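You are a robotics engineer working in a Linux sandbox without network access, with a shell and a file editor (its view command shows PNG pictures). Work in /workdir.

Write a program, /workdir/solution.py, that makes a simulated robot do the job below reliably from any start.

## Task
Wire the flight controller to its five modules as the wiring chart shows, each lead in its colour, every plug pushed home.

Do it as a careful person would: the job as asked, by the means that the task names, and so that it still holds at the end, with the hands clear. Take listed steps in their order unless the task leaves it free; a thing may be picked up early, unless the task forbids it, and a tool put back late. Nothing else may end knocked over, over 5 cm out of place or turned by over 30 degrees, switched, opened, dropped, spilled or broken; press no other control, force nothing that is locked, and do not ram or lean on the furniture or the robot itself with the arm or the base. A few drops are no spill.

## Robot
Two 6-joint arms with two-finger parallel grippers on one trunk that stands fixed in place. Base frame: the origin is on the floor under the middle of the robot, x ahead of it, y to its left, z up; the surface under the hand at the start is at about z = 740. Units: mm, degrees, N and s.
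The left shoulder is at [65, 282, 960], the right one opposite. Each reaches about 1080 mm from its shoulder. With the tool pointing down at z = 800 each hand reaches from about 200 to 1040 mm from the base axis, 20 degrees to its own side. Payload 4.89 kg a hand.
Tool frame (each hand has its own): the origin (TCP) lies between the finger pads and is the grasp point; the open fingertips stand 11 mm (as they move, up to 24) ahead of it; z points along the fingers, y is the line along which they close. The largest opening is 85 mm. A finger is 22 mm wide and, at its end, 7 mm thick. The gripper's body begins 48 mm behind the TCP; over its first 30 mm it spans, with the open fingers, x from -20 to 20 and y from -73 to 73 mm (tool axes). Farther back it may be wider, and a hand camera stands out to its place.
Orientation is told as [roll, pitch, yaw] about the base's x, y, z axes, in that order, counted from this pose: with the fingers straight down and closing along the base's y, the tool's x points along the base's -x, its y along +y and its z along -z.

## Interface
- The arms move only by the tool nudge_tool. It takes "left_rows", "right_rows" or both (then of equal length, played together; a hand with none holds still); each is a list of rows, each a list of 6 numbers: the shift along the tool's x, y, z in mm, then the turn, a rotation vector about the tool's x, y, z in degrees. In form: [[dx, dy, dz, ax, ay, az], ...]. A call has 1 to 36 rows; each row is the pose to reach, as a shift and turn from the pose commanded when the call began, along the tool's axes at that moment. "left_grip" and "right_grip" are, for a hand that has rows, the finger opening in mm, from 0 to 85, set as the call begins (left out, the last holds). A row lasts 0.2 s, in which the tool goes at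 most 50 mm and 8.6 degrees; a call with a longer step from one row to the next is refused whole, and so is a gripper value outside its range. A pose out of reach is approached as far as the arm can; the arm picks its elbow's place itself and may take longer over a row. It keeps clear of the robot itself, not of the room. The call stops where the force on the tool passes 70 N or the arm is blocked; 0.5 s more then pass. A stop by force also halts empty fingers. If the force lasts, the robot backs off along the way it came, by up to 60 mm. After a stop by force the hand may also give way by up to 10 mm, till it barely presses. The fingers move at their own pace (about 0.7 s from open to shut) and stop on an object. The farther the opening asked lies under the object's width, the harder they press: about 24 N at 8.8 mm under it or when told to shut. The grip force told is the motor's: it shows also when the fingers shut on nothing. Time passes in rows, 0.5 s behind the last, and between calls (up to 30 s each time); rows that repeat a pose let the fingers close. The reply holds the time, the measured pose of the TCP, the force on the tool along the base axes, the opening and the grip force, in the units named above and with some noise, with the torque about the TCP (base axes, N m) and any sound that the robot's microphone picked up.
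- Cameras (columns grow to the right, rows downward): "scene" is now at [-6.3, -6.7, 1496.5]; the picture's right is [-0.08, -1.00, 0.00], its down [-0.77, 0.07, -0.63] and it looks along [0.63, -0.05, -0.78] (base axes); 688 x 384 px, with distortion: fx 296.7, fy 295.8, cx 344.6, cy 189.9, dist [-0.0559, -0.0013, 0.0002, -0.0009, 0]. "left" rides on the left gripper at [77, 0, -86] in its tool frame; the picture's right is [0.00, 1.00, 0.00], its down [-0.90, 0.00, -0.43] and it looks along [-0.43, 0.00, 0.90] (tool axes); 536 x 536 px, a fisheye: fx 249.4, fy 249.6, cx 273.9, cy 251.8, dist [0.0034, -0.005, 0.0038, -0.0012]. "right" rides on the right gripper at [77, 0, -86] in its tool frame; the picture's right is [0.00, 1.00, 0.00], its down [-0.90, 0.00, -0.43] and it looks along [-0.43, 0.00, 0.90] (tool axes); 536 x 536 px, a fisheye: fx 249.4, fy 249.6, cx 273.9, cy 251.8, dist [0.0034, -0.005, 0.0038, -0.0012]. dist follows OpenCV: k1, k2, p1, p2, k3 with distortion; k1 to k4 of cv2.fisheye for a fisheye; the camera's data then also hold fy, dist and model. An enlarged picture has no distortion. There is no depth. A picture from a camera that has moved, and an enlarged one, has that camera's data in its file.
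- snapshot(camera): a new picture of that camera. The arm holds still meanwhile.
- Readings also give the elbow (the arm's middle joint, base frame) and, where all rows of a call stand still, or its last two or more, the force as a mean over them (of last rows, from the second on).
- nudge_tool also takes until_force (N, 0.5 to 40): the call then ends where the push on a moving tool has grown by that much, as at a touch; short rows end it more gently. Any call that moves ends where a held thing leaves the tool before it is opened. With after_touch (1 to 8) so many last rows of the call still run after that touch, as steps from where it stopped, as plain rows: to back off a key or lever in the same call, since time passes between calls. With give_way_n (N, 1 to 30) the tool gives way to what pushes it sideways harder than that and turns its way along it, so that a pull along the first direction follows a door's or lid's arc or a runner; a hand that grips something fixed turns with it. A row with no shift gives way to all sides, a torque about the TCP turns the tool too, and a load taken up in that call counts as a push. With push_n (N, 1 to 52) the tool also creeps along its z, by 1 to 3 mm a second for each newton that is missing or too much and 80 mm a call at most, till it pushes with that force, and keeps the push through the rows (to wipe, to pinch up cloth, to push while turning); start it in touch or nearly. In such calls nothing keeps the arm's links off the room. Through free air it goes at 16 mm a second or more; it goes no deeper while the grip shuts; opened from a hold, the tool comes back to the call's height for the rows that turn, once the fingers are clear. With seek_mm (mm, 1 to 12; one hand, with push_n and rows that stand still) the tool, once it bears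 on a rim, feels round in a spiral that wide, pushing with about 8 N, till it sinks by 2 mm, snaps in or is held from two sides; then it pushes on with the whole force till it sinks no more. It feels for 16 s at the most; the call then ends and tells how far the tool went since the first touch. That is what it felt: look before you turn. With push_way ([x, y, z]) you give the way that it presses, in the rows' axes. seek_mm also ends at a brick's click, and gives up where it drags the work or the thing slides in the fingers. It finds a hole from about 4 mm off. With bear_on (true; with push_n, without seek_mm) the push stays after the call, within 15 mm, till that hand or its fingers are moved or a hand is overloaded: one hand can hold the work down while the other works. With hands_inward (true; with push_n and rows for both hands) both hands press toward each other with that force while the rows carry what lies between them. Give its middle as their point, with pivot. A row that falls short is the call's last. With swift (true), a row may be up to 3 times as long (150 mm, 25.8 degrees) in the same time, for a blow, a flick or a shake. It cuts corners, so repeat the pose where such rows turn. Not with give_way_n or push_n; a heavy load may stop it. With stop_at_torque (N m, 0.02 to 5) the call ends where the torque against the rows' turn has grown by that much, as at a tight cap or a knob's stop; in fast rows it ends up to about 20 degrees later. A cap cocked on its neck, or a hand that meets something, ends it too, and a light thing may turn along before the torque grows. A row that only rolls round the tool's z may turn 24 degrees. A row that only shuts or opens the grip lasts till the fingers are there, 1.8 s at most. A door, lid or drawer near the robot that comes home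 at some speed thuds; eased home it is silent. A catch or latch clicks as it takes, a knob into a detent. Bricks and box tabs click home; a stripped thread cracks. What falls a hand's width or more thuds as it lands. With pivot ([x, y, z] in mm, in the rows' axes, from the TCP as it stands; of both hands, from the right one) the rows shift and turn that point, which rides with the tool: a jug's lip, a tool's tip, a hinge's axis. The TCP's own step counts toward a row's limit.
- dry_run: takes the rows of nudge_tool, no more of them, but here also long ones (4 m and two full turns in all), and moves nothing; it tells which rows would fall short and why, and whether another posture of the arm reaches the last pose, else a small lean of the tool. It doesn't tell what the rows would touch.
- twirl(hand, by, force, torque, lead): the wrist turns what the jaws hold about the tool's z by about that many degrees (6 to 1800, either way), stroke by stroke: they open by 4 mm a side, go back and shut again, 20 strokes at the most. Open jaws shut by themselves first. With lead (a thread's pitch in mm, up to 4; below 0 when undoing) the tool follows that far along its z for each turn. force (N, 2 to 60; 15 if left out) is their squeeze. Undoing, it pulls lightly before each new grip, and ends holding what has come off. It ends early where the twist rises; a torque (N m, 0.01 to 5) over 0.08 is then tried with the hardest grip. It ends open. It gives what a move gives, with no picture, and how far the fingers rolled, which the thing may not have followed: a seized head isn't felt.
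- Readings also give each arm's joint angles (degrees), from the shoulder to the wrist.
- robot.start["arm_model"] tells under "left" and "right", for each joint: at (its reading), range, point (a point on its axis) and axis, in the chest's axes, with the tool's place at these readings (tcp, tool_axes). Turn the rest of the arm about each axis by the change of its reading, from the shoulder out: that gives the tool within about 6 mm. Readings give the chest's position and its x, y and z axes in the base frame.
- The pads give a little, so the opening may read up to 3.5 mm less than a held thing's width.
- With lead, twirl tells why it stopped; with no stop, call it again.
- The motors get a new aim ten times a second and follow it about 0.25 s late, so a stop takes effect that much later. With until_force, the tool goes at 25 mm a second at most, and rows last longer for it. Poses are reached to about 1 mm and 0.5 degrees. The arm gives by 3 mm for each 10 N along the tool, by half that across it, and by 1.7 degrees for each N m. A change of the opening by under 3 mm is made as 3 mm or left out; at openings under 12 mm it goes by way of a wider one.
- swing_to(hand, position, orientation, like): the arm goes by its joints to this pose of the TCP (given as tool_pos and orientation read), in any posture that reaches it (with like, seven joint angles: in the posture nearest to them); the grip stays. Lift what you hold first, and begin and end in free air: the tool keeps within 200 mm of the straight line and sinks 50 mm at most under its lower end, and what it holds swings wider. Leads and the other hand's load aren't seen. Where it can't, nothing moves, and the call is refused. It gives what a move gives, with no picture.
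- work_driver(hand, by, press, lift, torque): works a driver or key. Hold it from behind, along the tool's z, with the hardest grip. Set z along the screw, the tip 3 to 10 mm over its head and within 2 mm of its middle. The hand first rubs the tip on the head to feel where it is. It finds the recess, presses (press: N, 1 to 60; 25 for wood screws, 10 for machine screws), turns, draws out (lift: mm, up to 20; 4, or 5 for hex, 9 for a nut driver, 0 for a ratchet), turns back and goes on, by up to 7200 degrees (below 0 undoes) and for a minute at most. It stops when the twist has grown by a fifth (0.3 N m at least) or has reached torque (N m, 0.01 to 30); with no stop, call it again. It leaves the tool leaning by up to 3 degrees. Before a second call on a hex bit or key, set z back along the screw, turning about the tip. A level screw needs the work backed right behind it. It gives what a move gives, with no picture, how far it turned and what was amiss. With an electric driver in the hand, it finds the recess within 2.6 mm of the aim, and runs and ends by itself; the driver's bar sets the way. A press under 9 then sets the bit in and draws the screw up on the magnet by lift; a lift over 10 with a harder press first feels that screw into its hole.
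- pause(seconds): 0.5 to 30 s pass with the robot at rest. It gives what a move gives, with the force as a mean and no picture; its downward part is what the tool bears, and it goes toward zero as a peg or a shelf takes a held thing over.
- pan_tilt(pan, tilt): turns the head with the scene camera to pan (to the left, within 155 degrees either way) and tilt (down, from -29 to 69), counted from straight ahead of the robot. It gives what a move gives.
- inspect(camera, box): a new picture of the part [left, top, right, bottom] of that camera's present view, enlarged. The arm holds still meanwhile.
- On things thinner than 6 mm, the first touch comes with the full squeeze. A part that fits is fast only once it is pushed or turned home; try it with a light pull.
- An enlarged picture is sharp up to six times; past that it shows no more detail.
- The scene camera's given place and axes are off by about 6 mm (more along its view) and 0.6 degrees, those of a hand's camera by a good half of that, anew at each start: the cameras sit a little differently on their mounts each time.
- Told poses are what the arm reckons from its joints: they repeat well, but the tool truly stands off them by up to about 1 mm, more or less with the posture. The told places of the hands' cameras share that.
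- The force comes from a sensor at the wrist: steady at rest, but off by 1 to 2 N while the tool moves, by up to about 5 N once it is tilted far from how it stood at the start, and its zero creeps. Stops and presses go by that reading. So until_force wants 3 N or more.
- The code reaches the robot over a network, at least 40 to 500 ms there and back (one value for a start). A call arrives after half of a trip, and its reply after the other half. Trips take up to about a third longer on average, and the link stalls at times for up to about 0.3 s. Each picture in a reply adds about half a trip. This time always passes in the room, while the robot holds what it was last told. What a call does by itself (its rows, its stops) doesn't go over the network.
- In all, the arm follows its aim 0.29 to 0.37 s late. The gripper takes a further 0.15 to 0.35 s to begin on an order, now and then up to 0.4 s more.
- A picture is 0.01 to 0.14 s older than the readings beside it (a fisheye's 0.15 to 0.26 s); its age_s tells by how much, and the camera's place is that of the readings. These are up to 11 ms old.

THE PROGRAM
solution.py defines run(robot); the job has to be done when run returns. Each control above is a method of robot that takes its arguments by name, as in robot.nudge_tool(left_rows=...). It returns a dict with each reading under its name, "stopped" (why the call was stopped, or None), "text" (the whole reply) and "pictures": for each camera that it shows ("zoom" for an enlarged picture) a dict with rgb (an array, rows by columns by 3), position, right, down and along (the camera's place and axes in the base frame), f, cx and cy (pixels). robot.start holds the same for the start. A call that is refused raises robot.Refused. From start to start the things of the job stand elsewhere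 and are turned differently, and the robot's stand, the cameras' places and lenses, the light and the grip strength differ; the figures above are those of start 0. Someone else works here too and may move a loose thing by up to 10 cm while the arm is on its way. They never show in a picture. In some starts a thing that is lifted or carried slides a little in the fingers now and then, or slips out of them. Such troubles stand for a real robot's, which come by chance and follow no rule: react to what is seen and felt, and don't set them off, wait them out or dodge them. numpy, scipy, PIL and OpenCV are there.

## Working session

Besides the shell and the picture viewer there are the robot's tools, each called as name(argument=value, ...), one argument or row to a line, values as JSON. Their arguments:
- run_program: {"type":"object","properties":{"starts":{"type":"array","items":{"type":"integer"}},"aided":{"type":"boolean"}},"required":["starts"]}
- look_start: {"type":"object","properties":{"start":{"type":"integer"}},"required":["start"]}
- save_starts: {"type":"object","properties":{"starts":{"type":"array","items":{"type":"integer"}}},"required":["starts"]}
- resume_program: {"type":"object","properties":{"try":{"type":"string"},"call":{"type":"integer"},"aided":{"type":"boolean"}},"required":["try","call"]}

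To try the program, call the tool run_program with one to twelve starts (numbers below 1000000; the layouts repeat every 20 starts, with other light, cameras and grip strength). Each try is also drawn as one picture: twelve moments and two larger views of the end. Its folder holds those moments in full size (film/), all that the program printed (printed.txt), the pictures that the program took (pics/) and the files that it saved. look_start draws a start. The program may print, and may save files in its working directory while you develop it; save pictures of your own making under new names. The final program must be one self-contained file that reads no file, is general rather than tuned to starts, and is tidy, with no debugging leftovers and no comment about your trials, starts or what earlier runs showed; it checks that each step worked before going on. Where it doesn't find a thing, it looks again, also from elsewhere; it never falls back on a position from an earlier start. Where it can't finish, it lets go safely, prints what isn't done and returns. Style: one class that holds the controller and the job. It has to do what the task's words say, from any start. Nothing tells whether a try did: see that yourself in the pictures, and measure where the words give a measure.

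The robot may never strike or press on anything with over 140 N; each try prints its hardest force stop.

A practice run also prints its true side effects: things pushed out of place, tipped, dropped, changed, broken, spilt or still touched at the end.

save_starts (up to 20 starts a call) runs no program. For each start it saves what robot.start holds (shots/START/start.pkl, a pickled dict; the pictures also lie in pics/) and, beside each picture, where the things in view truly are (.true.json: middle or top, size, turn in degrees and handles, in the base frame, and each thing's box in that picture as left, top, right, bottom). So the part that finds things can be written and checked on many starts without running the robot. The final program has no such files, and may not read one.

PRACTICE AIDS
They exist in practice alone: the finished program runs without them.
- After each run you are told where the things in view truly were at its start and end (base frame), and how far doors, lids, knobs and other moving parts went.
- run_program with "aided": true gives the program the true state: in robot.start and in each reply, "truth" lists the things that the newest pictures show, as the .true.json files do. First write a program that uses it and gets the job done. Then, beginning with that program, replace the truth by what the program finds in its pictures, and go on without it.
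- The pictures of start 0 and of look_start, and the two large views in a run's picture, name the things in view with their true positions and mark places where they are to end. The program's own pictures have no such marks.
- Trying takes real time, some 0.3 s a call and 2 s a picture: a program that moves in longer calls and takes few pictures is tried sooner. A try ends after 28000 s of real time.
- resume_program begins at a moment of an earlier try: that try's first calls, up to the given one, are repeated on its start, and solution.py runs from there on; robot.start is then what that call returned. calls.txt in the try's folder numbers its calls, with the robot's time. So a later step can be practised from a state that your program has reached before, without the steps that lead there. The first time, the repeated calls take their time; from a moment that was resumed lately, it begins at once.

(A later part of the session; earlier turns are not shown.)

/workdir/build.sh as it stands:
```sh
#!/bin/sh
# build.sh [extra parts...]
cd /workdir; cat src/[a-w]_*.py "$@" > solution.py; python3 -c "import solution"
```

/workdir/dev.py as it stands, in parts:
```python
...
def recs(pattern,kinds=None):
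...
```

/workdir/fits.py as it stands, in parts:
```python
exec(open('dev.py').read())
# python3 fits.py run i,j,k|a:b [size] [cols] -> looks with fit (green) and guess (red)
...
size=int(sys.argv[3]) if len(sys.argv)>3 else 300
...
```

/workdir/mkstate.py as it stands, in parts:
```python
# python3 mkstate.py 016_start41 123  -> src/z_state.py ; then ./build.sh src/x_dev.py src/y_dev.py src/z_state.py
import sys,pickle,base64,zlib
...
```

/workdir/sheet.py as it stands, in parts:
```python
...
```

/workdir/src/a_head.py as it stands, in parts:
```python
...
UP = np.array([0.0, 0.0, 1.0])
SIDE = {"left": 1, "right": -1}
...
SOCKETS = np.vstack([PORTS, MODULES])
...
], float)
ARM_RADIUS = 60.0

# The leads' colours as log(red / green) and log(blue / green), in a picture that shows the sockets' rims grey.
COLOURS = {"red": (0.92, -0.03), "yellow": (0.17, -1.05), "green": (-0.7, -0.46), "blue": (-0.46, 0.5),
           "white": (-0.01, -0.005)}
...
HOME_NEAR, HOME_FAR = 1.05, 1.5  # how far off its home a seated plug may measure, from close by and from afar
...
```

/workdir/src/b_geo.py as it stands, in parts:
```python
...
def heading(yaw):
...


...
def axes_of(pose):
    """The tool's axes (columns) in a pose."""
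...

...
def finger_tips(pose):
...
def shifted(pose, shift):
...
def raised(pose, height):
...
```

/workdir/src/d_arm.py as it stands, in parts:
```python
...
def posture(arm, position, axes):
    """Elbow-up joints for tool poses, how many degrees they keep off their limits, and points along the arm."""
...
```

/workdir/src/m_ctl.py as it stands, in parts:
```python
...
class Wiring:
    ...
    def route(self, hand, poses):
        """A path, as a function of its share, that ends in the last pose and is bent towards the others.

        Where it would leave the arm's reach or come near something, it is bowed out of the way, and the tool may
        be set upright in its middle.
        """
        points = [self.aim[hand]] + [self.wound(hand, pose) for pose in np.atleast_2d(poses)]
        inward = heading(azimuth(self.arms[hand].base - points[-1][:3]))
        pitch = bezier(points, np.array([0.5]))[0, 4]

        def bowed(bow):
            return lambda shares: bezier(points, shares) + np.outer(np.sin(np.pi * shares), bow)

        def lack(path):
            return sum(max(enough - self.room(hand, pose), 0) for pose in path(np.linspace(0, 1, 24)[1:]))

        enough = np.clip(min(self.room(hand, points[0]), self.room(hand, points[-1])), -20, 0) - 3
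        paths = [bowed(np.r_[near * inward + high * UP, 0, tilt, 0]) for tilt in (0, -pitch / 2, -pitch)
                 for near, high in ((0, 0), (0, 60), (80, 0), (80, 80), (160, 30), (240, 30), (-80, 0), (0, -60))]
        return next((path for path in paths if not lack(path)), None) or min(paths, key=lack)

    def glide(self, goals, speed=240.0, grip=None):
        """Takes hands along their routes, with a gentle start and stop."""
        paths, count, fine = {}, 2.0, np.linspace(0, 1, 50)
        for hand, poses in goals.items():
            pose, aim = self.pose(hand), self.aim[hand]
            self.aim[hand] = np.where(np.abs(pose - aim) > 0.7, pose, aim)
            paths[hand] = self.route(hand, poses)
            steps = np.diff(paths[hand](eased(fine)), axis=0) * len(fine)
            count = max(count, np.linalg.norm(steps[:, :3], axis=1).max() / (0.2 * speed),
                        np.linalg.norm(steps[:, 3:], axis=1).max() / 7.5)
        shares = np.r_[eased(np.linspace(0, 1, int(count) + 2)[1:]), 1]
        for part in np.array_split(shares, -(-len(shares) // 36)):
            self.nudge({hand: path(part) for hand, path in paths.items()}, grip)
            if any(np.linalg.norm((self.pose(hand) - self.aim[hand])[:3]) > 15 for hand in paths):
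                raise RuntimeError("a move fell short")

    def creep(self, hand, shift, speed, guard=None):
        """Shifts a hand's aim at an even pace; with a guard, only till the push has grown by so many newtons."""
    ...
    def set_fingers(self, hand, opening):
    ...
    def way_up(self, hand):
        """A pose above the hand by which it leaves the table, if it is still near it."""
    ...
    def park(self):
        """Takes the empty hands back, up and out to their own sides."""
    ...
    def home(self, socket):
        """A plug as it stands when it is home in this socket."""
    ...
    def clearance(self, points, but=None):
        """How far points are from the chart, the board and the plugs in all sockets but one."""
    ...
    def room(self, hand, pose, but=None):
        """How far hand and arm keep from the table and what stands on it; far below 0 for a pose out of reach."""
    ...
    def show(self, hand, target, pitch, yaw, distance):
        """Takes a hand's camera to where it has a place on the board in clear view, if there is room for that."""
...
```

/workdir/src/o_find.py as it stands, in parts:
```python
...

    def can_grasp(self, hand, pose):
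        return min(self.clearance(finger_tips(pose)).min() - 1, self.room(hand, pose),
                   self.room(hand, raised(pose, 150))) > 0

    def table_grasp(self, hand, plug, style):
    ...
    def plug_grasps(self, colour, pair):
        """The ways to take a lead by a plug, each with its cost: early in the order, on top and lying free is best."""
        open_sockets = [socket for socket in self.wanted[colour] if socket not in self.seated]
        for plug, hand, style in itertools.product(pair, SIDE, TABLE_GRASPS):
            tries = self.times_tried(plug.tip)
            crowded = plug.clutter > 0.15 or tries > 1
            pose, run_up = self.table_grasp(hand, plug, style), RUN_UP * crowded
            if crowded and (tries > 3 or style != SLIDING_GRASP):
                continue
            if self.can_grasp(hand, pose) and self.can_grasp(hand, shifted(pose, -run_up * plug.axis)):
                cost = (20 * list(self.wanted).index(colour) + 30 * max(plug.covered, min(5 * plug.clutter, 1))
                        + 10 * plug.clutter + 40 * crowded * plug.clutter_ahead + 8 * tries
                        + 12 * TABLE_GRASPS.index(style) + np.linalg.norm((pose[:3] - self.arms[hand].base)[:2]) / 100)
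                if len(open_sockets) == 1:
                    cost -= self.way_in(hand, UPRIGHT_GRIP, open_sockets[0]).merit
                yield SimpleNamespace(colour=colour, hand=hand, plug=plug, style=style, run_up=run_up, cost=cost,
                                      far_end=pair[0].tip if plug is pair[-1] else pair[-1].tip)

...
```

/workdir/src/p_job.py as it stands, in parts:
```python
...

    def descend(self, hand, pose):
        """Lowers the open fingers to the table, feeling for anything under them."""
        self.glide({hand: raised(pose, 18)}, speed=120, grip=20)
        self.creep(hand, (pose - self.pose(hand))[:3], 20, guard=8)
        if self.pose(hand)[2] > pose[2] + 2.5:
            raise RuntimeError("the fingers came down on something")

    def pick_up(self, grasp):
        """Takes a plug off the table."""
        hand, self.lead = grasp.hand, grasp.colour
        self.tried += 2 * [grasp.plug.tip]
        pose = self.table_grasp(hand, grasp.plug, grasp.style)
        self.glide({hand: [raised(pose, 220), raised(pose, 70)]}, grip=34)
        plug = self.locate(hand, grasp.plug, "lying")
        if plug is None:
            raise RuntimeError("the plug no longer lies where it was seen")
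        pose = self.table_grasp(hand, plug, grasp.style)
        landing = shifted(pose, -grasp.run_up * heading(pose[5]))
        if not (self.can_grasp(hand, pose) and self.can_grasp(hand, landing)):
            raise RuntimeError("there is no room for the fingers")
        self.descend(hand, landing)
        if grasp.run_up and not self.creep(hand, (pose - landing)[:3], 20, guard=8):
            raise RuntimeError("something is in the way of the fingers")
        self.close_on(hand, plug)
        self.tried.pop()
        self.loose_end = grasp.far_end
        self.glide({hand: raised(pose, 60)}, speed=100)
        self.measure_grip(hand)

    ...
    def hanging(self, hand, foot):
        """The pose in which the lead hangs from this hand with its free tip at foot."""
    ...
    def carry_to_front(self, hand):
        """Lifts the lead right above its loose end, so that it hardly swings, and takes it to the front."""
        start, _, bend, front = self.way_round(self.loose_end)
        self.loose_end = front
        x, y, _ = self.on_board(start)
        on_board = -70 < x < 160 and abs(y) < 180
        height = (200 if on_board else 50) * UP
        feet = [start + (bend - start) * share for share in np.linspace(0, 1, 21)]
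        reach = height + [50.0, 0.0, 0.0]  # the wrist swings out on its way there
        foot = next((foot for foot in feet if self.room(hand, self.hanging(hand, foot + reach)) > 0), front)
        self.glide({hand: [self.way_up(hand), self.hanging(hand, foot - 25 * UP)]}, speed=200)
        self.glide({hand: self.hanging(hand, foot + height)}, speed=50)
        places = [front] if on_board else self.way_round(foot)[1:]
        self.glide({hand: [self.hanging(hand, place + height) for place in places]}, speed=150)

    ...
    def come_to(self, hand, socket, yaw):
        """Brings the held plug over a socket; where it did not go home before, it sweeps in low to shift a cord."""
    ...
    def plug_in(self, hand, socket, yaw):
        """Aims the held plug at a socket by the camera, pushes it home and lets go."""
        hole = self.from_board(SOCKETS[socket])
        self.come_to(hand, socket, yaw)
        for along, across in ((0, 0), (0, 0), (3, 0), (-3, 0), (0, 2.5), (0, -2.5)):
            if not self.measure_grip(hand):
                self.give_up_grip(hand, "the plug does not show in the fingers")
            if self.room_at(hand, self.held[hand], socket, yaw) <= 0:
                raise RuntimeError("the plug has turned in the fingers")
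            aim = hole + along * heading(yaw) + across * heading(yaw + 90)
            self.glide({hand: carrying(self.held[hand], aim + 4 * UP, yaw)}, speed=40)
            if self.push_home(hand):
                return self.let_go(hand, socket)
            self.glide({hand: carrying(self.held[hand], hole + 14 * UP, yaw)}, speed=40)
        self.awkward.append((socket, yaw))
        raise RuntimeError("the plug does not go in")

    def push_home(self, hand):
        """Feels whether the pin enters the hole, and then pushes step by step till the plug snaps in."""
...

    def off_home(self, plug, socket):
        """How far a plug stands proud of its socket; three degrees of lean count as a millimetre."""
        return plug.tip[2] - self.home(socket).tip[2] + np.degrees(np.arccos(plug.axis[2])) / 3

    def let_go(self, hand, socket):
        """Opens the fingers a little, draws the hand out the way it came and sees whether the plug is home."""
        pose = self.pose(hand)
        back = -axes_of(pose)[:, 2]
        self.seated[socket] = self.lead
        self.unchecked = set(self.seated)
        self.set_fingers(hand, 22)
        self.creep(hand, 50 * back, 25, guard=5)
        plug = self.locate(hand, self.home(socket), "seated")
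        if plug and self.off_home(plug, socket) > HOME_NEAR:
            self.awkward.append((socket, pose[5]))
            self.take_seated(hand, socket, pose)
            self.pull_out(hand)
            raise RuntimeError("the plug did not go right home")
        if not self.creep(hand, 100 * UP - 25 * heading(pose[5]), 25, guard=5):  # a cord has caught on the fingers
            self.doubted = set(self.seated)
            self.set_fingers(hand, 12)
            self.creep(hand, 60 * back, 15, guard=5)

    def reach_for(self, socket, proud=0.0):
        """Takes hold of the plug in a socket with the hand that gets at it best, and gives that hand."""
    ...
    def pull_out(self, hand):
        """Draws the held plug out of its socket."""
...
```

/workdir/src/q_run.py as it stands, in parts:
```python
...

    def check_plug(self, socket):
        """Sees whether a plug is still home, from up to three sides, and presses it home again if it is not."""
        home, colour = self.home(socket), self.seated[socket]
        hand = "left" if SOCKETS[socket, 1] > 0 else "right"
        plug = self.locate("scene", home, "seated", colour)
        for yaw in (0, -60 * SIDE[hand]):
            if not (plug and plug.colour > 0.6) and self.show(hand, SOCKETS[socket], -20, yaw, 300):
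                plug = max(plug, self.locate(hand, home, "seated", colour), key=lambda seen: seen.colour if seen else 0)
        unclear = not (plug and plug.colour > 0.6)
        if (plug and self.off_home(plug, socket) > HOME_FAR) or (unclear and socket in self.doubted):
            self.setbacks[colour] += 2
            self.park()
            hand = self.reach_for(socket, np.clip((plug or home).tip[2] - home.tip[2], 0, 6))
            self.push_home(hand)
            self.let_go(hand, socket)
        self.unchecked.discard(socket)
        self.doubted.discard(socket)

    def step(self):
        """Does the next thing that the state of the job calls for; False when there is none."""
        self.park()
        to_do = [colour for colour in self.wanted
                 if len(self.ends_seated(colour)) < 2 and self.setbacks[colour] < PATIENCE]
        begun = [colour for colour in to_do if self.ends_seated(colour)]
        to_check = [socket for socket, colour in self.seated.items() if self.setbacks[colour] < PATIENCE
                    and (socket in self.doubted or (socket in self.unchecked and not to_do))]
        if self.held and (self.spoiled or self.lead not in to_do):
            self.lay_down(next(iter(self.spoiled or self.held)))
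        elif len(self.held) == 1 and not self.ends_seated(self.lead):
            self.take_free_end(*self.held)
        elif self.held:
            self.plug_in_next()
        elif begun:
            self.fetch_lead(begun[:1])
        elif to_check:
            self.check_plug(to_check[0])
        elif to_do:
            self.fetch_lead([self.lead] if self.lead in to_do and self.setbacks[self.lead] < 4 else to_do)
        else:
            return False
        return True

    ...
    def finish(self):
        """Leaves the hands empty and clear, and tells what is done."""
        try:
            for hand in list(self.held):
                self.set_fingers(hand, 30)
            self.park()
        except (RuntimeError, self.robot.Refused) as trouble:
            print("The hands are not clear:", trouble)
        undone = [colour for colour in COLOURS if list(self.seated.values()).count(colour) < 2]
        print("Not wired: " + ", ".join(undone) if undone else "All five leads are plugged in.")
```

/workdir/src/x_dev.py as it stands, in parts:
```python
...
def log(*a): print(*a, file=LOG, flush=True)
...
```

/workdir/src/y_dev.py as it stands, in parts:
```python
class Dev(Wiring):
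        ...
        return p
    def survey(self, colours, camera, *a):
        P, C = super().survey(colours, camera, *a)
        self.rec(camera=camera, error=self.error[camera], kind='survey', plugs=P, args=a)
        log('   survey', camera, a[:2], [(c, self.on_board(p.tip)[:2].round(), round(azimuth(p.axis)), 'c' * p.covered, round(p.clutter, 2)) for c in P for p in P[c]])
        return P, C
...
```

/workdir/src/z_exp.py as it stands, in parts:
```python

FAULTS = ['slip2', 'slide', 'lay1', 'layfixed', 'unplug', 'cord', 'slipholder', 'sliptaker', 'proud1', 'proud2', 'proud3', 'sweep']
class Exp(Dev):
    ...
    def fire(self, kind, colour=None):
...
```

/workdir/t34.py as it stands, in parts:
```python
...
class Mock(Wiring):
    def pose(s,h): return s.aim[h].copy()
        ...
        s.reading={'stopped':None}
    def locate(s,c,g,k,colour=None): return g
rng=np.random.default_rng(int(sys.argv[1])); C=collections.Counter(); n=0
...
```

View /workdir/v/a.png

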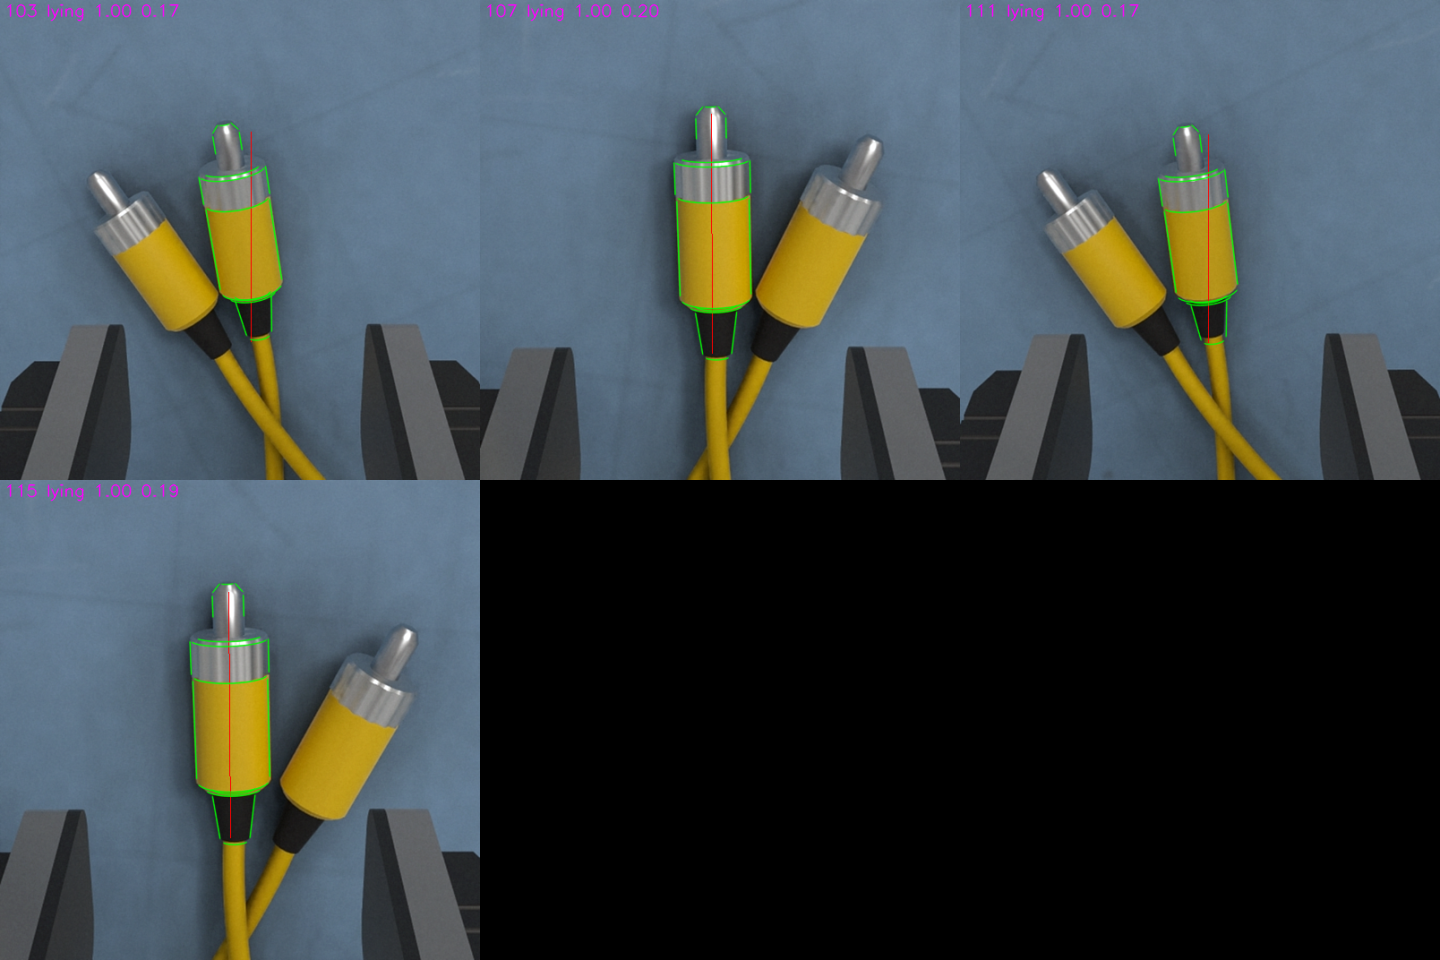

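```bash
cd /workdir && python3 - <<'E'
def sub(f,a,b):
    s=open(f).read(); assert s.count(a)==1,(f,a,s.count(a)); open(f,'w').write(s.replace(a,b))
P='src/p_job.py'
sub(P,'''    def descend(self, hand, pose):
        """Lowers the open fingers to the table, feeling for anything under them."""
        self.glide({hand: raised(pose, 18)}, speed=120, grip=20)
        self.creep(hand, (pose - self.pose(hand))[:3], 20, guard=8)
        if self.pose(hand)[2] > pose[2] + 2.5:
            raise RuntimeError("the fingers came down on something")
''','''    def descend(self, hand, pose, run_up=0.0):
        """Lowers the open fingers to a pose on the table, or short of it to slide in, feeling for what is in the way."""
        landing = shifted(pose, -run_up * heading(pose[5]))
        self.glide({hand: raised(landing, 18)}, speed=120, grip=20)
        for goal in [raised(landing, 2), raised(pose, 2), pose] if run_up else [pose]:
            free = self.creep(hand, (goal - self.pose(hand))[:3], 20, guard=8)
            if not free and np.linalg.norm((goal - self.pose(hand))[:3]) > 3:
                raise RuntimeError("something is in the way of the fingers")
''')
sub(P,'''        landing = shifted(pose, -grasp.run_up * heading(pose[5]))
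        if not (self.can_grasp(hand, pose) and self.can_grasp(hand, landing)):
            raise RuntimeError("there is no room for the fingers")
        self.descend(hand, landing)
        if grasp.run_up and not self.creep(hand, (pose - landing)[:3], 20, guard=8):
            raise RuntimeError("something is in the way of the fingers")
''','''        if not self.can_grasp(hand, pose, grasp.run_up):
            raise RuntimeError("there is no room for the fingers")
        self.descend(hand, pose, grasp.run_up)
''')
sub('src/o_find.py','''    def can_grasp(self, hand, pose):
        return min(self.clearance(finger_tips(pose)).min() - 1, self.room(hand, pose),
                   self.room(hand, raised(pose, 150))) > 0
''','''    def can_grasp(self, hand, pose, run_up=0.0):
        return all(min(self.clearance(finger_tips(low)).min() - 1, self.room(hand, low),
                       self.room(hand, raised(low, 150))) > 0
                   for low in (pose, shifted(pose, -run_up * heading(pose[5]))))
''')
sub('src/o_find.py',"if self.can_grasp(hand, pose) and self.can_grasp(hand, shifted(pose, -run_up * plug.axis)):","if self.can_grasp(hand, pose, run_up):")
sub(P,'''    def off_home(self, plug, socket):
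        """How far a plug stands proud of its socket; three degrees of lean count as a millimetre."""
        return plug.tip[2] - self.home(socket).tip[2] + np.degrees(np.arccos(plug.axis[2])) / 3
''','''    def holds_fast(self, hand):
        """Tries the held plug with a light pull."""
        height = self.pose(hand)[2]
        self.creep(hand, (height + 2.5 - self.aim[hand][2]) * UP, 15)
        fast = self.pose(hand)[2] < height + 1.3
        self.creep(hand, -2.5 * UP, 15)
        return fast

    def look_at_seated(self, camera, socket):
        """The plug in a socket, with how far it stands proud and is off its home; None if it does not show."""
        plug = self.locate(camera, self.home(socket), "seated", self.seated[socket])
        if plug is None:
            return None
        plug.proud = plug.tip[2] - self.home(socket).tip[2]
        plug.off = plug.proud + np.degrees(np.arccos(plug.axis[2])) / 3  # three degrees of lean count as a millimetre
        return plug if plug.proud > -3.5 else None
''')
sub(P,'''        plug = self.locate(hand, self.home(socket), "seated")
        if plug and self.off_home(plug, socket) > HOME_NEAR:
''','''        plug = self.look_at_seated(hand, socket)
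        if plug is None:
            self.doubted = self.doubted | {socket}
        elif plug.off > HOME_NEAR:
''')
Q='src/q_run.py'
s=open(Q).read()
a=s.index('    def check_plug'); b=s.index('    def step(self)')
s=s[:a]+'''    def check_plug(self, socket):
        """Sees from up to three sides whether a plug is home; where that does not show, presses it and tries it."""
        hand = "left" if SOCKETS[socket, 1] > 0 else "right"
        plug = self.look_at_seated("scene", socket)
        for yaw in (0, -60 * SIDE[hand]):
            if not (plug and plug.colour > 0.6) and self.show(hand, SOCKETS[socket], -20, yaw, 300):
                plug = max(plug, self.look_at_seated(hand, socket), key=lambda seen: seen.colour if seen else 0)
        if plug is None or plug.off > HOME_FAR:
            self.setbacks[self.seated[socket]] += 1
            self.park()
            hand = self.reach_for(socket, np.clip(plug.proud, 0, 6) if plug else 0.0)
            self.push_home(hand)
            if not self.holds_fast(hand):
                self.pull_out(hand)
                raise RuntimeError("a plug was loose")
            self.let_go(hand, socket)
        self.unchecked.discard(socket)
        self.doubted.discard(socket)

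'''+s[b:]
open(Q,'w').write(s)
sub(Q,'''        print("Not wired: " + ", ".join(undone) if undone else "All five leads are plugged in.")
''','''        unsure = sorted({self.seated[socket] for socket in self.unchecked & set(self.seated)} - set(undone))
        if undone:
            print("Not wired:", ", ".join(undone))
        if unsure:
            print("Plugged in, but not found to be home:", ", ".join(unsure))
        if not undone and not unsure:
            print("All five leads are plugged in and checked.")
''')
E
python3 - <<'E'
import re,glob,collections
# how well did truly seated plugs show in the closing checks?
for run in ('017','018','019','020'):
  for d in sorted(glob.glob('/workdir/runs/%s_*'%run)):
    L=open(d+'/log.txt').read().split('\n'); cur=[]; groups=[]
    for l in L:
        m=re.search(r"look seated (\w+) (\w+) (.*)",l)
        if not m: 
            if 'let_go' in l or 'STEP' in l:
                if cur: groups.append(cur); cur=[]
            continue
        if m.group(1)=='scene' and cur: groups.append(cur); cur=[]
        if m.group(1)=='scene' or cur: cur.append((m.group(1)[0],m.group(2),re.sub(r"array|'|\s+",' ',m.group(3))))
    if cur: groups.append(cur)
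    for g in groups:
        cols=[float(re.search(r'col +([\d.]+)',x[2]).group(1)) if 'col' in x[2] else 0 for x in g]
        if max(cols)<0.55: print(d[-12:],g[0][1],cols)
E
```

```text
/017_start81 red [0.39]
/017_start81 blue [0.47]
/017_start82 red [0.34]
/017_start84 red [0.45]
/017_start86 red [0.33]
/017_start90 red [0.33]
/017_start92 red [0.39]
/017_start93 red [0.32]
/017_start93 blue [0.53]
/017_start94 red [0.4]
/017_start95 red [0.38]
/017_start95 blue [0]
/017_start97 red [0.4]
/017_start98 blue [0.4]
/017_start99 red [0]
/017_start99 white [0.52]
018_start100 red [0.36]
018_start101 red [0]
018_start103 red [0.52]
018_start103 blue [0.53]
018_start108 red [0.46]
018_start109 red [0]
018_start110 red [0.35]
018_start110 white [0.54]
018_start112 red [0]
018_start113 red [0.35]
018_start113 blue [0.43]
018_start114 red [0.4]
018_start114 blue [0.42]
018_start115 blue [0.44]
019_start121 red [0.52]
019_start121 white [0.42]
019_start121 white [0.46]
019_start123 white [0.4]
019_start124 blue [0.39]
019_start125 white [0.45]
019_start125 white [0.48]
019_start132 white [0.5]
020_start141 red [0, 0, 0]
020_start141 white [0.45, 0, 0]
020_start142 yellow [0, 0, 0]
020_start143 white [0, 0, 0]
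020_start146 white [0.4, 0, 0]
020_start148 white [0.51, 0.43, 0.5]
020_start148 white [0, 0, 0]
020_start148 yellow [0, 0, 0]
020_start149 red [0.52, 0, 0]
020_start149 yellow [0, 0, 0]
020_start149 green [0, 0, 0]
020_start150 green [0, 0, 0]
020_start150 yellow [0, 0, 0]
020_start154 yellow [0, 0, 0]
020_start154 white [0, 0, 0]
```

```bash
cd /workdir && python3 - <<'E'
def sub(f,a,b):
    s=open(f).read(); assert s.count(a)==1,(f,a,s.count(a)); open(f,'w').write(s.replace(a,b))
P='src/p_job.py'
sub(P,"        self.unchecked = set(self.seated)\n        self.set_fingers(hand, 22)","        self.set_fingers(hand, 22)")
sub(P,"""        self.come_to(hand, socket, yaw)
""","""        self.unchecked = {socket, *self.seated}
        self.come_to(hand, socket, yaw)
""")
sub('src/z_exp.py','''    def off_home(self, plug, socket):
        v = super().off_home(plug, socket); log('   off_home', socket, round(v, 2))
        return 0 if self.blind else v
''','''    def look_at_seated(self, camera, socket):
        return SimpleNamespace(off=0) if self.blind else super().look_at_seated(camera, socket)
    def check_plug(self, socket):
        if self.fire('hidden', self.seated[socket]): self.hide = 3
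        super().check_plug(socket)
    hide = 0
    def locate(self, camera, guess, kind, colour=None):
        if kind == 'seated' and self.hide: self.hide -= 1; return None
        return super().locate(camera, guess, kind, colour)
''')
sub('src/z_exp.py',"FAULTS = ['slip2', 'slide', 'lay1', 'layfixed', 'unplug', 'cord', 'slipholder', 'sliptaker', 'proud1', 'proud2', 'proud3', 'sweep']","FAULTS = ['slip2', 'slide', 'hidden', 'slipholder', 'sliptaker', 'proud1', 'proud2', 'proud3', 'none', 'none']")
sub('src/y_dev.py',"    def survey(self,","""    def look_at_seated(self, camera, socket):
        p = super().look_at_seated(camera, socket); log('   off_home', socket, p and round(p.off, 2)); return p
    def survey(self,""")
E
grep -n -B12 -A6 "fell short" runs/020_start143/log.txt | cut -c1-150 | sed -e 's/   */ /g'; grep -n -A4 -B14 "does not show in" runs/020_start140/log.txt | cut -c1-150 | sed -e 's/   */ /g'
```

```text
98- 224.4 pick_up<pick_up l 25 [ 760.4 -140. 832.6] [ -0.1 54.9 -174.6] F [-0.2 -2.1 2.8] gap 34.0 
99- look lying left blue ('col 1.00 out 0.25', 'off', array([ 0. , 1.2, -0.2]), 'turn 1.3')
100- 226.5 descend<pick_up l 5 [ 760.8 -140. 780.4] [ -0.2 55.2 -173.7] F [ 1. -2. 2.9] gap 20.0 
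101- 228.4 descend<pick_up l 6 [ 760.3 -139.6 762.9] [ -0.1 55.2 -173.6] F [ 0.8 -1.8 3.8] gap 20.0 
102- 230.1 close_on<pick_up l 3 [ 760.2 -139.7 763. ] [ -0.1 55.2 -173.6] F [ 0.4 -2.2 3.9] gap 12.7 
103- 232.0 pick_up<pick_up l 6 [ 760.4 -139.5 822.7] [ -0.1 54.9 -173.7] F [-0.4 -2.5 2. ] gap 12.7 
104- look held left blue ('col 0.99 out 0.26', 'off', array([-0.6, 0.5, 0.4]), 'turn 0.8')
105-FAULT lay1
106-STEP 97 blue ['left'] [0, 7]
107- 238.8 carry_to_front<lay_down l 27 [621.9 -32. 904.1] [ 0. 14.2 -153.9] F [ 0.4 -0.7 0.5] gap 12.7 
108- 245.0 carry_to_front<lay_down l 27 [ 650.1 -37.9 1041.6] [ 0. 16.5 -13.3] F [ 0.1 0. -0.5] gap 12.7 
109- 246.4 carry_to_front<lay_down l 27 [ 674.7 -53.9 1053.2] [-0.2 22.6 8. ] F [ 0. 0.7 -2. ] gap 12.7 ['left hand out of reach, approached as fa
110:!!! RuntimeError('a move fell short')
111-STEP 101 blue ['left'] [0, 7]
112- 253.2 carry_to_front<lay_down l 30 [ 553.6 50.9 1106.8] [ -0.2 55.4 110. ] F [-3.6 0.9 -1.4] gap 12.7 
113- 256.5 carry_to_front<lay_down l 13 [ 553.6 51.1 1181.6] [ -0.2 55.4 110. ] F [-2.8 0.4 -2.3] gap 12.7 
114- 258.0 carry_to_front<lay_down l 4 [ 553.7 51.1 1181.5] [ -0.2 55.4 110. ] F [-3.2 0.3 -2.4] gap 12.7 
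115- 261.9 lay_down<step l 16 [ 553. 271. 1130.4] [ -0.2 55.3 110. ] F [-4. 0.5 -1.6] gap 12.7 
116- 268.0 lay_down<step l 27 [537.6 -71.5 792.5] [-0.4 45.2 90. ] F [-3.8 1. -1.5] gap 12.7 
129- 304.4 push_home<plug_in r 2 [586.5 22. 813.1] [ 0. -34.9 -0.2] F [-1.3 -0.7 13.6] gap 12.8 
130- 305.6 push_home<plug_in r 2 [586.7 22.1 808.6] [ 0. -34.8 -0.2] F [ 0.3 -0.1 11. ] gap 12.8 ['heard: snap']
131- 306.9 push_home<plug_in r 2 [586.8 22.1 808.7] [ 0. -34.6 -0.1] F [0.4 0.8 6.1] gap 12.8 
132- 309.2 let_go<let_go r 3 [586.9 22.1 808.7] [ 0. -34.5 -0.1] F [0.4 1. 1.4] gap 21.8 
133- 312.3 let_go<let_go r 11 [558.7 21.7 848.5] [ 0. -34.5 -0.1] F [0.5 1. 0.9] gap 21.8 
134- look seated right red ('col 1.00 out 0.23', 'off', array([ 0.1, -0.1, -0.5]), 'turn 0.9')
135- off_home 0 -0.18
136- 318.3 let_go<let_go r 22 [533.1 21.7 947.8] [ 0. -34.5 -0.1] F [0.3 0.9 0. ] gap 21.8 
137-STEP 126 red ['left'] [0]
138- 323.4 park<step r 21 [ 449.2 -450.3 1059.8] [-0.1 -0.1 0.2] F [ 0.4 0.4 -0.6] gap 21.8 
139- 329.8 bring<bring l 28 [ 640.4 18.3 1004.2] [ 0. -13.6 -27.6] F [-0.2 0.3 -0.2] gap 12.8 
140- 336.3 bring<bring l 28 [658.6 -4.6 967.9] [ 0.4 -34.8 -70.2] F [ 0.3 0.8 -1.2] gap 12.8 
141- 340.1 bring<bring l 14 [672.6 -43.1 830.5] [ 0.4 -34.8 -70.2] F [ 0.7 1.2 -2. ] gap 12.8 
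142- look held left red None
143:!!! RuntimeError('the plug does not show in the fingers')
144-STEP 133 red ['left'] [0]
145- 348.3 lay_down<step l 28 [565.5 -57.8 911.8] [ 0.2 6.4 13. ] F [0. 0.3 0.3] gap 12.8 
146- 354.8 lay_down<step l 28 [466.6 -72.7 791.5] [-0.3 45. 89.5] F [ 0.6 0.9 -1.7] gap 12.8 
147- 356.9 lay_down<step l 3 [466.6 -72.7 791.5] [-0.3 45. 89.5] F [ 0.8 1. -1.8] gap 39.7 
```

```bash
cd /workdir && awk '/not go right home/{f=1} f' runs/020_start149/log.txt | grep -E "STEP|!!!|FAULT|look (seated|lying)|take_seated|survey .*\(.\w|stopped|close_on" | grep -v -E "look seated scene.*col 1.00" | uniq | head -90 | cut -c1-170 | sed -e 's/   */ /g' | grep -v STEP
```

```text
!!! RuntimeError('the plug did not go right home')
 look seated right blue ('col 0.66 out 0.18', 'off', array([-1.4, 0.9, -0.9]), 'turn 1.8')
 survey scene (45, 260) [('white', array([211., 230.]), 91, '', 0.0), ('white', array([255., 229.]), 91, '', 0.0), ('yellow', array([ 74., 273.]), 69, '', 0.0), ('yello
 survey scene (45, -260) []
 look lying left white ('col 1.00 out 0.23', 'off', array([-2.5, -1.9, 0.1]), 'turn 2.7')
 610.7 close_on<pick_up l 3 [854.9 370.7 763.6] [ 0.1 55. 88.6] F [0.6 1.6 3.1] gap 12.7 
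 656.8 close_on<take_free_end r 3 [485.5 92.2 812. ] [ 0.1 -34.5 58. ] F [ 0.1 -0.7 -0.2] gap 12.7 
FAULT slipholder
!!! RuntimeError('a plug slipped out of the fingers')
 729.6 close_on<take_free_end l 3 [496.9 118.1 810.5] [ 0. -41.1 -58.1] F [0.7 1.1 1.8] gap 13.5 
 look seated left white ('col 0.57 out 0.29', 'off', array([ 0. , 0.4, -0.3]), 'turn 0.5')
 look seated right white ('col 0.50 out 0.29', 'off', array([-0.4, -0.3, -0.5]), 'turn 0.2')
 survey scene (45, 260) [('yellow', array([ 73., 273.]), 69, '', 0.0), ('yellow', array([115., 256.]), 69, '', 0.0), ('green', array([-108., 166.]), 81, '', 0.0), ('gr
 survey scene (45, -260) []
 look lying left yellow ('col 1.00 out 0.25', 'off', array([-1.1, -1.6, -0.3]), 'turn 0.7')
 825.4 close_on<pick_up l 3 [733. 409.8 763.7] [ 0.1 55. 68.7] F [0.2 1. 2.3] gap 12.7 
 869.1 close_on<take_free_end r 3 [484.9 93.9 814.9] [ 0.2 -33.6 57.8] F [ 0.1 -0.9 0.1] gap 12.7 
FAULT proud3
 look seated right yellow None
 look seated left yellow ('col 1.00 out 0.27', 'off', array([ 0.2, 0.2, -0.1]), 'turn 0.4')
 survey scene (45, 260) [('green', array([-108., 166.]), 81, '', 0.0), ('green', array([-64., 160.]), 82, '', 0.08)]
 survey scene (45, -260) []
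 look lying left green ('col 1.00 out 0.24', 'off', array([-1. , -1.2, -0.6]), 'turn 0.4')
 975.7 close_on<pick_up l 3 [543. 306.2 763.1] [-0.2 55. 81.1] F [1.1 1.4 3. ] gap 12.7 
1022.3 close_on<take_free_end r 3 [484.3 94. 814.7] [ -0.2 -33.9 58.2] F [0.4 0.2 0.1] gap 12.7 
FAULT proud2
 look seated right green None
 look seated left green ('col 1.00 out 0.26', 'off', array([ 0.3, 0.3, -0.4]), 'turn 0.7')
 look seated scene red ('col 0.52 out 0.15', 'off', array([ 0.6, -0.5, -0.4]), 'turn 1.6')
 look seated right red None
1137.4 take_seated<reach_for l 12 [715.8 116.6 818.4] [ 0.2 -34.8 -60. ] F [0.3 2.4 3.5] gap 21.9 ['stopped in row 11 (left hand): the force on the tool changed']
!!! RuntimeError('something is in the way of the fingers')
 look seated scene red ('col 0.75 out 0.24', 'off', array([0.1, 0. , 1.6]), 'turn 3.0')
1156.1 take_seated<reach_for r 12 [718.6 91.9 810.2] [ 0.1 -35.2 60.2] F [-1.3 -2.9 3.7] gap 21.9 
1158.3 take_seated<reach_for r 3 [718.4 92.1 810.2] [ 0.5 -35.3 60.1] F [-3.6 -2. 3.6] gap 14.3 
 look seated right red None
1195.0 take_seated<reach_for l 12 [717.5 179.8 808.7] [ -0.5 -35.1 -59.9] F [-1.3 1.4 3.7] gap 21.9 
1197.7 take_seated<reach_for l 3 [718.2 180.5 809.5] [ -0.1 -35.3 -60.3] F [-0.3 0.2 3.8] gap 13.5 
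 look seated left blue ('col 0.83 out 0.20', 'off', array([-0.3, 0.7, 1.5]), 'turn 1.4')
1211.7 take_seated<let_go l 11 [717.8 181.8 809. ] [ -0.1 -35.4 -60.3] F [-0.6 1.4 2.7] gap 21.9 
1213.8 take_seated<let_go l 3 [717.9 181.4 809.4] [ -0.4 -35.2 -60.1] F [-0.1 0.4 1.8] gap 13.2 
!!! RuntimeError('the plug did not go right home')
 look seated left blue ('col 0.66 out 0.20', 'off', array([-0.1, 0.4, 0.3]), 'turn 1.3')
 look seated scene blue ('col 0.59 out 0.24', 'off', array([ 0.5, -0. , 0.2]), 'turn 1.3')
 look seated right blue ('col 0.60 out 0.17', 'off', array([-0.7, 1.2, -0.1]), 'turn 1.8')
 look seated right blue ('col 0.93 out 0.19', 'off', array([-0.4, 0.2, 0.2]), 'turn 0.2')
 look seated scene white ('col 0.78 out 0.30', 'off', array([-0. , 0.1, -0.1]), 'turn 0.1')
 look seated scene white ('col 0.64 out 0.22', 'off', array([-0.1, 0.1, -0.1]), 'turn 1.6')
 look seated scene yellow None
 look seated left yellow None
1301.7 take_seated<reach_for l 11 [636.6 136.6 807.3] [ -0.3 -35.1 0.3] F [-0.9 -0.5 0.8] gap 21.9 
1303.6 take_seated<reach_for l 3 [636.5 136.5 807.3] [ -0.3 -35.1 0.3] F [-0.5 -0.9 1.1] gap 0.0 
!!! RuntimeError('a plug has left its socket')
 survey scene (45, 260) []
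 survey scene (45, -260) []
 survey left (150, 250) []
 survey left (-120, 230) []
 survey right (150, -250) []
 survey right (-120, -230) []
1352.8 take_seated<reach_for l 11 [718.7 252.7 807.5] [ -0.4 -35. -59.6] F [0.6 0.8 1.5] gap 21.9 
1354.7 take_seated<reach_for l 3 [718.7 252.8 807.7] [ -0.3 -35.1 -59.6] F [1.5 1. 1.7] gap 12.7 
1410.6 close_on<take_free_end r 3 [499. 72.3 810.5] [ 0.1 -20.4 58.1] F [-0.3 -0.3 0.3] gap 0.0 
```

```bash
cd /workdir && python3 - <<'E'
def sub(f,a,b):
    s=open(f).read(); assert s.count(a)==1,(f,a,s.count(a)); open(f,'w').write(s.replace(a,b))
P='src/p_job.py'
sub(P,"""        feet = [start + (bend - start) * share for share in np.linspace(0, 1, 21)]
        reach = height + [50.0, 0.0, 0.0]  # the wrist swings out on its way there
        foot = next((foot for foot in feet if self.room(hand, self.hanging(hand, foot + reach)) > 0), front)
        self.glide({hand: [self.way_up(hand), self.hanging(hand, foot - 25 * UP)]}, speed=200)
""","""        for foot in [*np.linspace(start, bend, 11), front]:
            way = [self.way_up(hand), self.hanging(hand, foot - 25 * UP)]
            if self.room(hand, self.hanging(hand, foot + height)) > 0 and self.gets_there(hand, way):
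                break
        self.glide({hand: way}, speed=200)
""")
M='src/m_ctl.py'
sub(M,'''    def glide(self, goals''','''    def gets_there(self, hand, poses):
        """Whether the whole route to these poses lies within the arm's reach."""
        path = self.route(hand, poses)(np.linspace(0, 1, 40))
        return posture(self.arms[hand], path[:, :3], axes_of(path)).spare.min() > 0

    def glide(self, goals''')
sub(M,"""        paths = [bowed(np.r_[near * inward + high * UP, 0, tilt, 0]) for tilt in (0, -pitch / 2, -pitch)
                 for near, high in ((0, 0), (0, 60), (80, 0), (80, 80), (160, 30), (240, 30), (-80, 0), (0, -60))]
""","""        paths = [bowed(np.r_[near * inward + high * UP, 0, tilt, 0]) for tilt in (0, -pitch / 2, -pitch)
                 for near, high in BOWS]
""")
sub('src/a_head.py',"ARM_RADIUS = 60.0\n","ARM_RADIUS = 60.0\n# How far the middle of a path may be drawn towards the shoulder and upwards; the first is best.\nBOWS = [(0, 0), (0, 60), (80, 0), (80, 80), (160, 30), (240, 30), (-80, 0), (0, -60), (200, -80)]\n")
s=open('t34.py').read()
s=s.replace("def locate(s,c,g,k,colour=None): return g","def locate(s,c,g,k,colour=None): g.colour=1; return g")
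open('t34.py','w').write(s)
exec(open('dev.py').read())
R=recs('020_start140')
print([(i,r['kind']) for i,r in enumerate(R) if r['kind']=='held' and r['fit'] is None])
E
(python3 t34.py 2 20 > v/t34_2.txt 2>&1 &) ; time python3 t34.py 3 20 2>&1 | tail -30; sleep 20; tail -30 v/t34_2.txt
```

```text
[(32, 'held')]
212 Counter({'style0': 153, 'style2': 41, 'no grasp': 28, 'a plug sits too askew in the fingers10.0': 27, 'style1': 18})
217 Counter({'style0': 145, 'style2': 53, 'a plug sits too askew in the fingers10.0': 31, 'no grasp': 23, 'style1': 19})
real	1m39.159s
user	1m38.339s
sys	0m0.228s
```

```bash
cd /workdir && python3 fits.py 020_start140 28,29,30,32 480 4; sed -n 60,128p runs/020_start140/log.txt | grep -E "look|STEP|!!!|close_on|FAULT"| cut -c1-150 | sed -e 's/   */ /g'
```

```text
 look seated left red ('col 1.00 out 0.25', 'off', array([ 0.3, 0.1, -0.3]), 'turn 1.1')
STEP 69 red ['right'] [0]
FAULT unplug
!!! RuntimeError('a plug slipped out of the fingers')
STEP 73 red [] [0]
 look held left red ('col 1.00 out 0.30', 'off', array([ 0.5, 0. , -0.4]), 'turn 0.9')
STEP 95 red ['left'] []
 look held left red ('col 1.00 out 0.28', 'off', array([1.2, 0.4, 1.1]), 'turn 1.0')
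 look swinging right red ('col 0.72 out 0.28', 'off', array([45.4, 0.5, 0.8]), 'turn 9.7')
 look swinging right red ('col 1.00 out 0.31', 'off', array([26.5, 3.2, 0.7]), 'turn 11.6')
 look hanging right red ('col 1.00 out 0.27', 'off', array([-1.4, -1.6, 2. ]), 'turn 0.8')
 look hanging right red ('col 1.00 out 0.28', 'off', array([-0.7, -0.8, 0.5]), 'turn 0.1')
 288.4 close_on<take_free_end r 3 [456.7 -64.1 814.9] [ 0. -42.5 58. ] F [-1.2 0.2 0.7] gap 12.8 
 look held right red ('col 1.00 out 0.29', 'off', array([ 0. , -0.4, -0.7]), 'turn 0.6')
STEP 113 red ['left', 'right'] []
 look held right red ('col 1.00 out 0.27', 'off', array([ 0.5, 0.4, -1.1]), 'turn 1.3')
```

View /workdir/v/a.png

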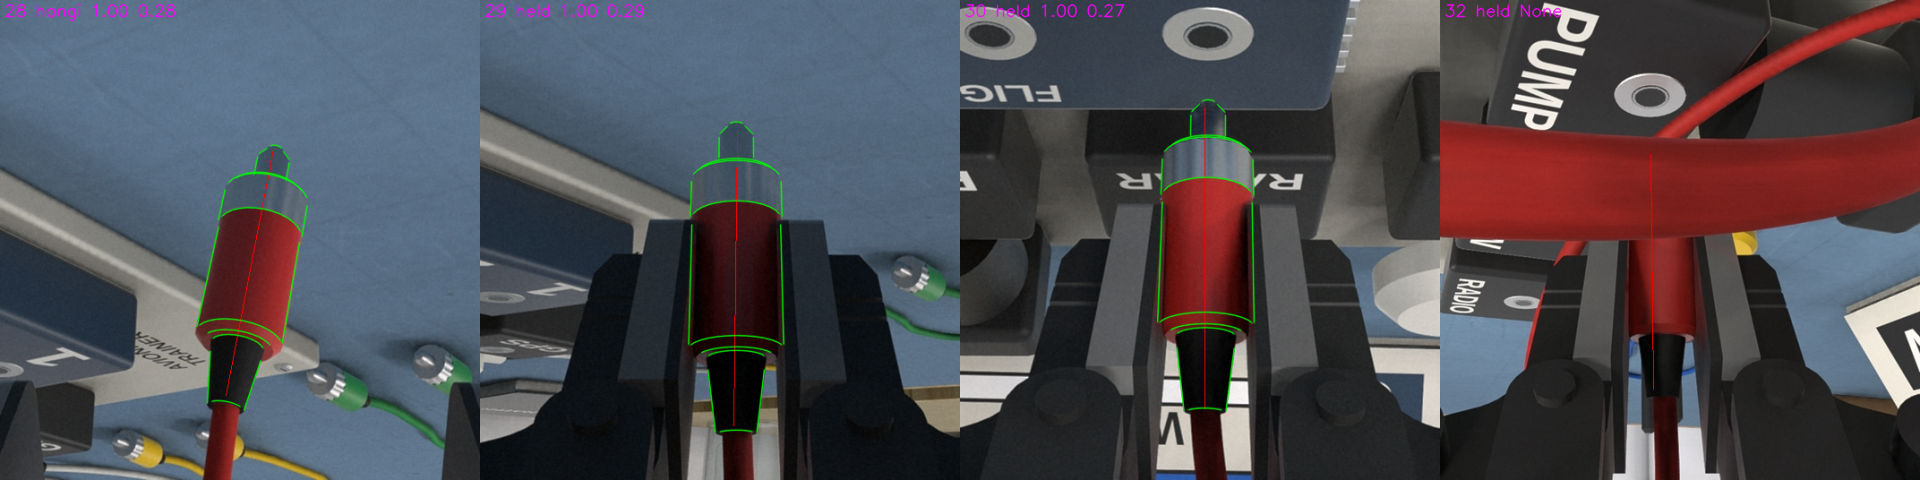

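```bash
cd /workdir && ./build.sh src/x_dev.py src/y_dev.py src/z_exp.py
```

```text
(no output)
```

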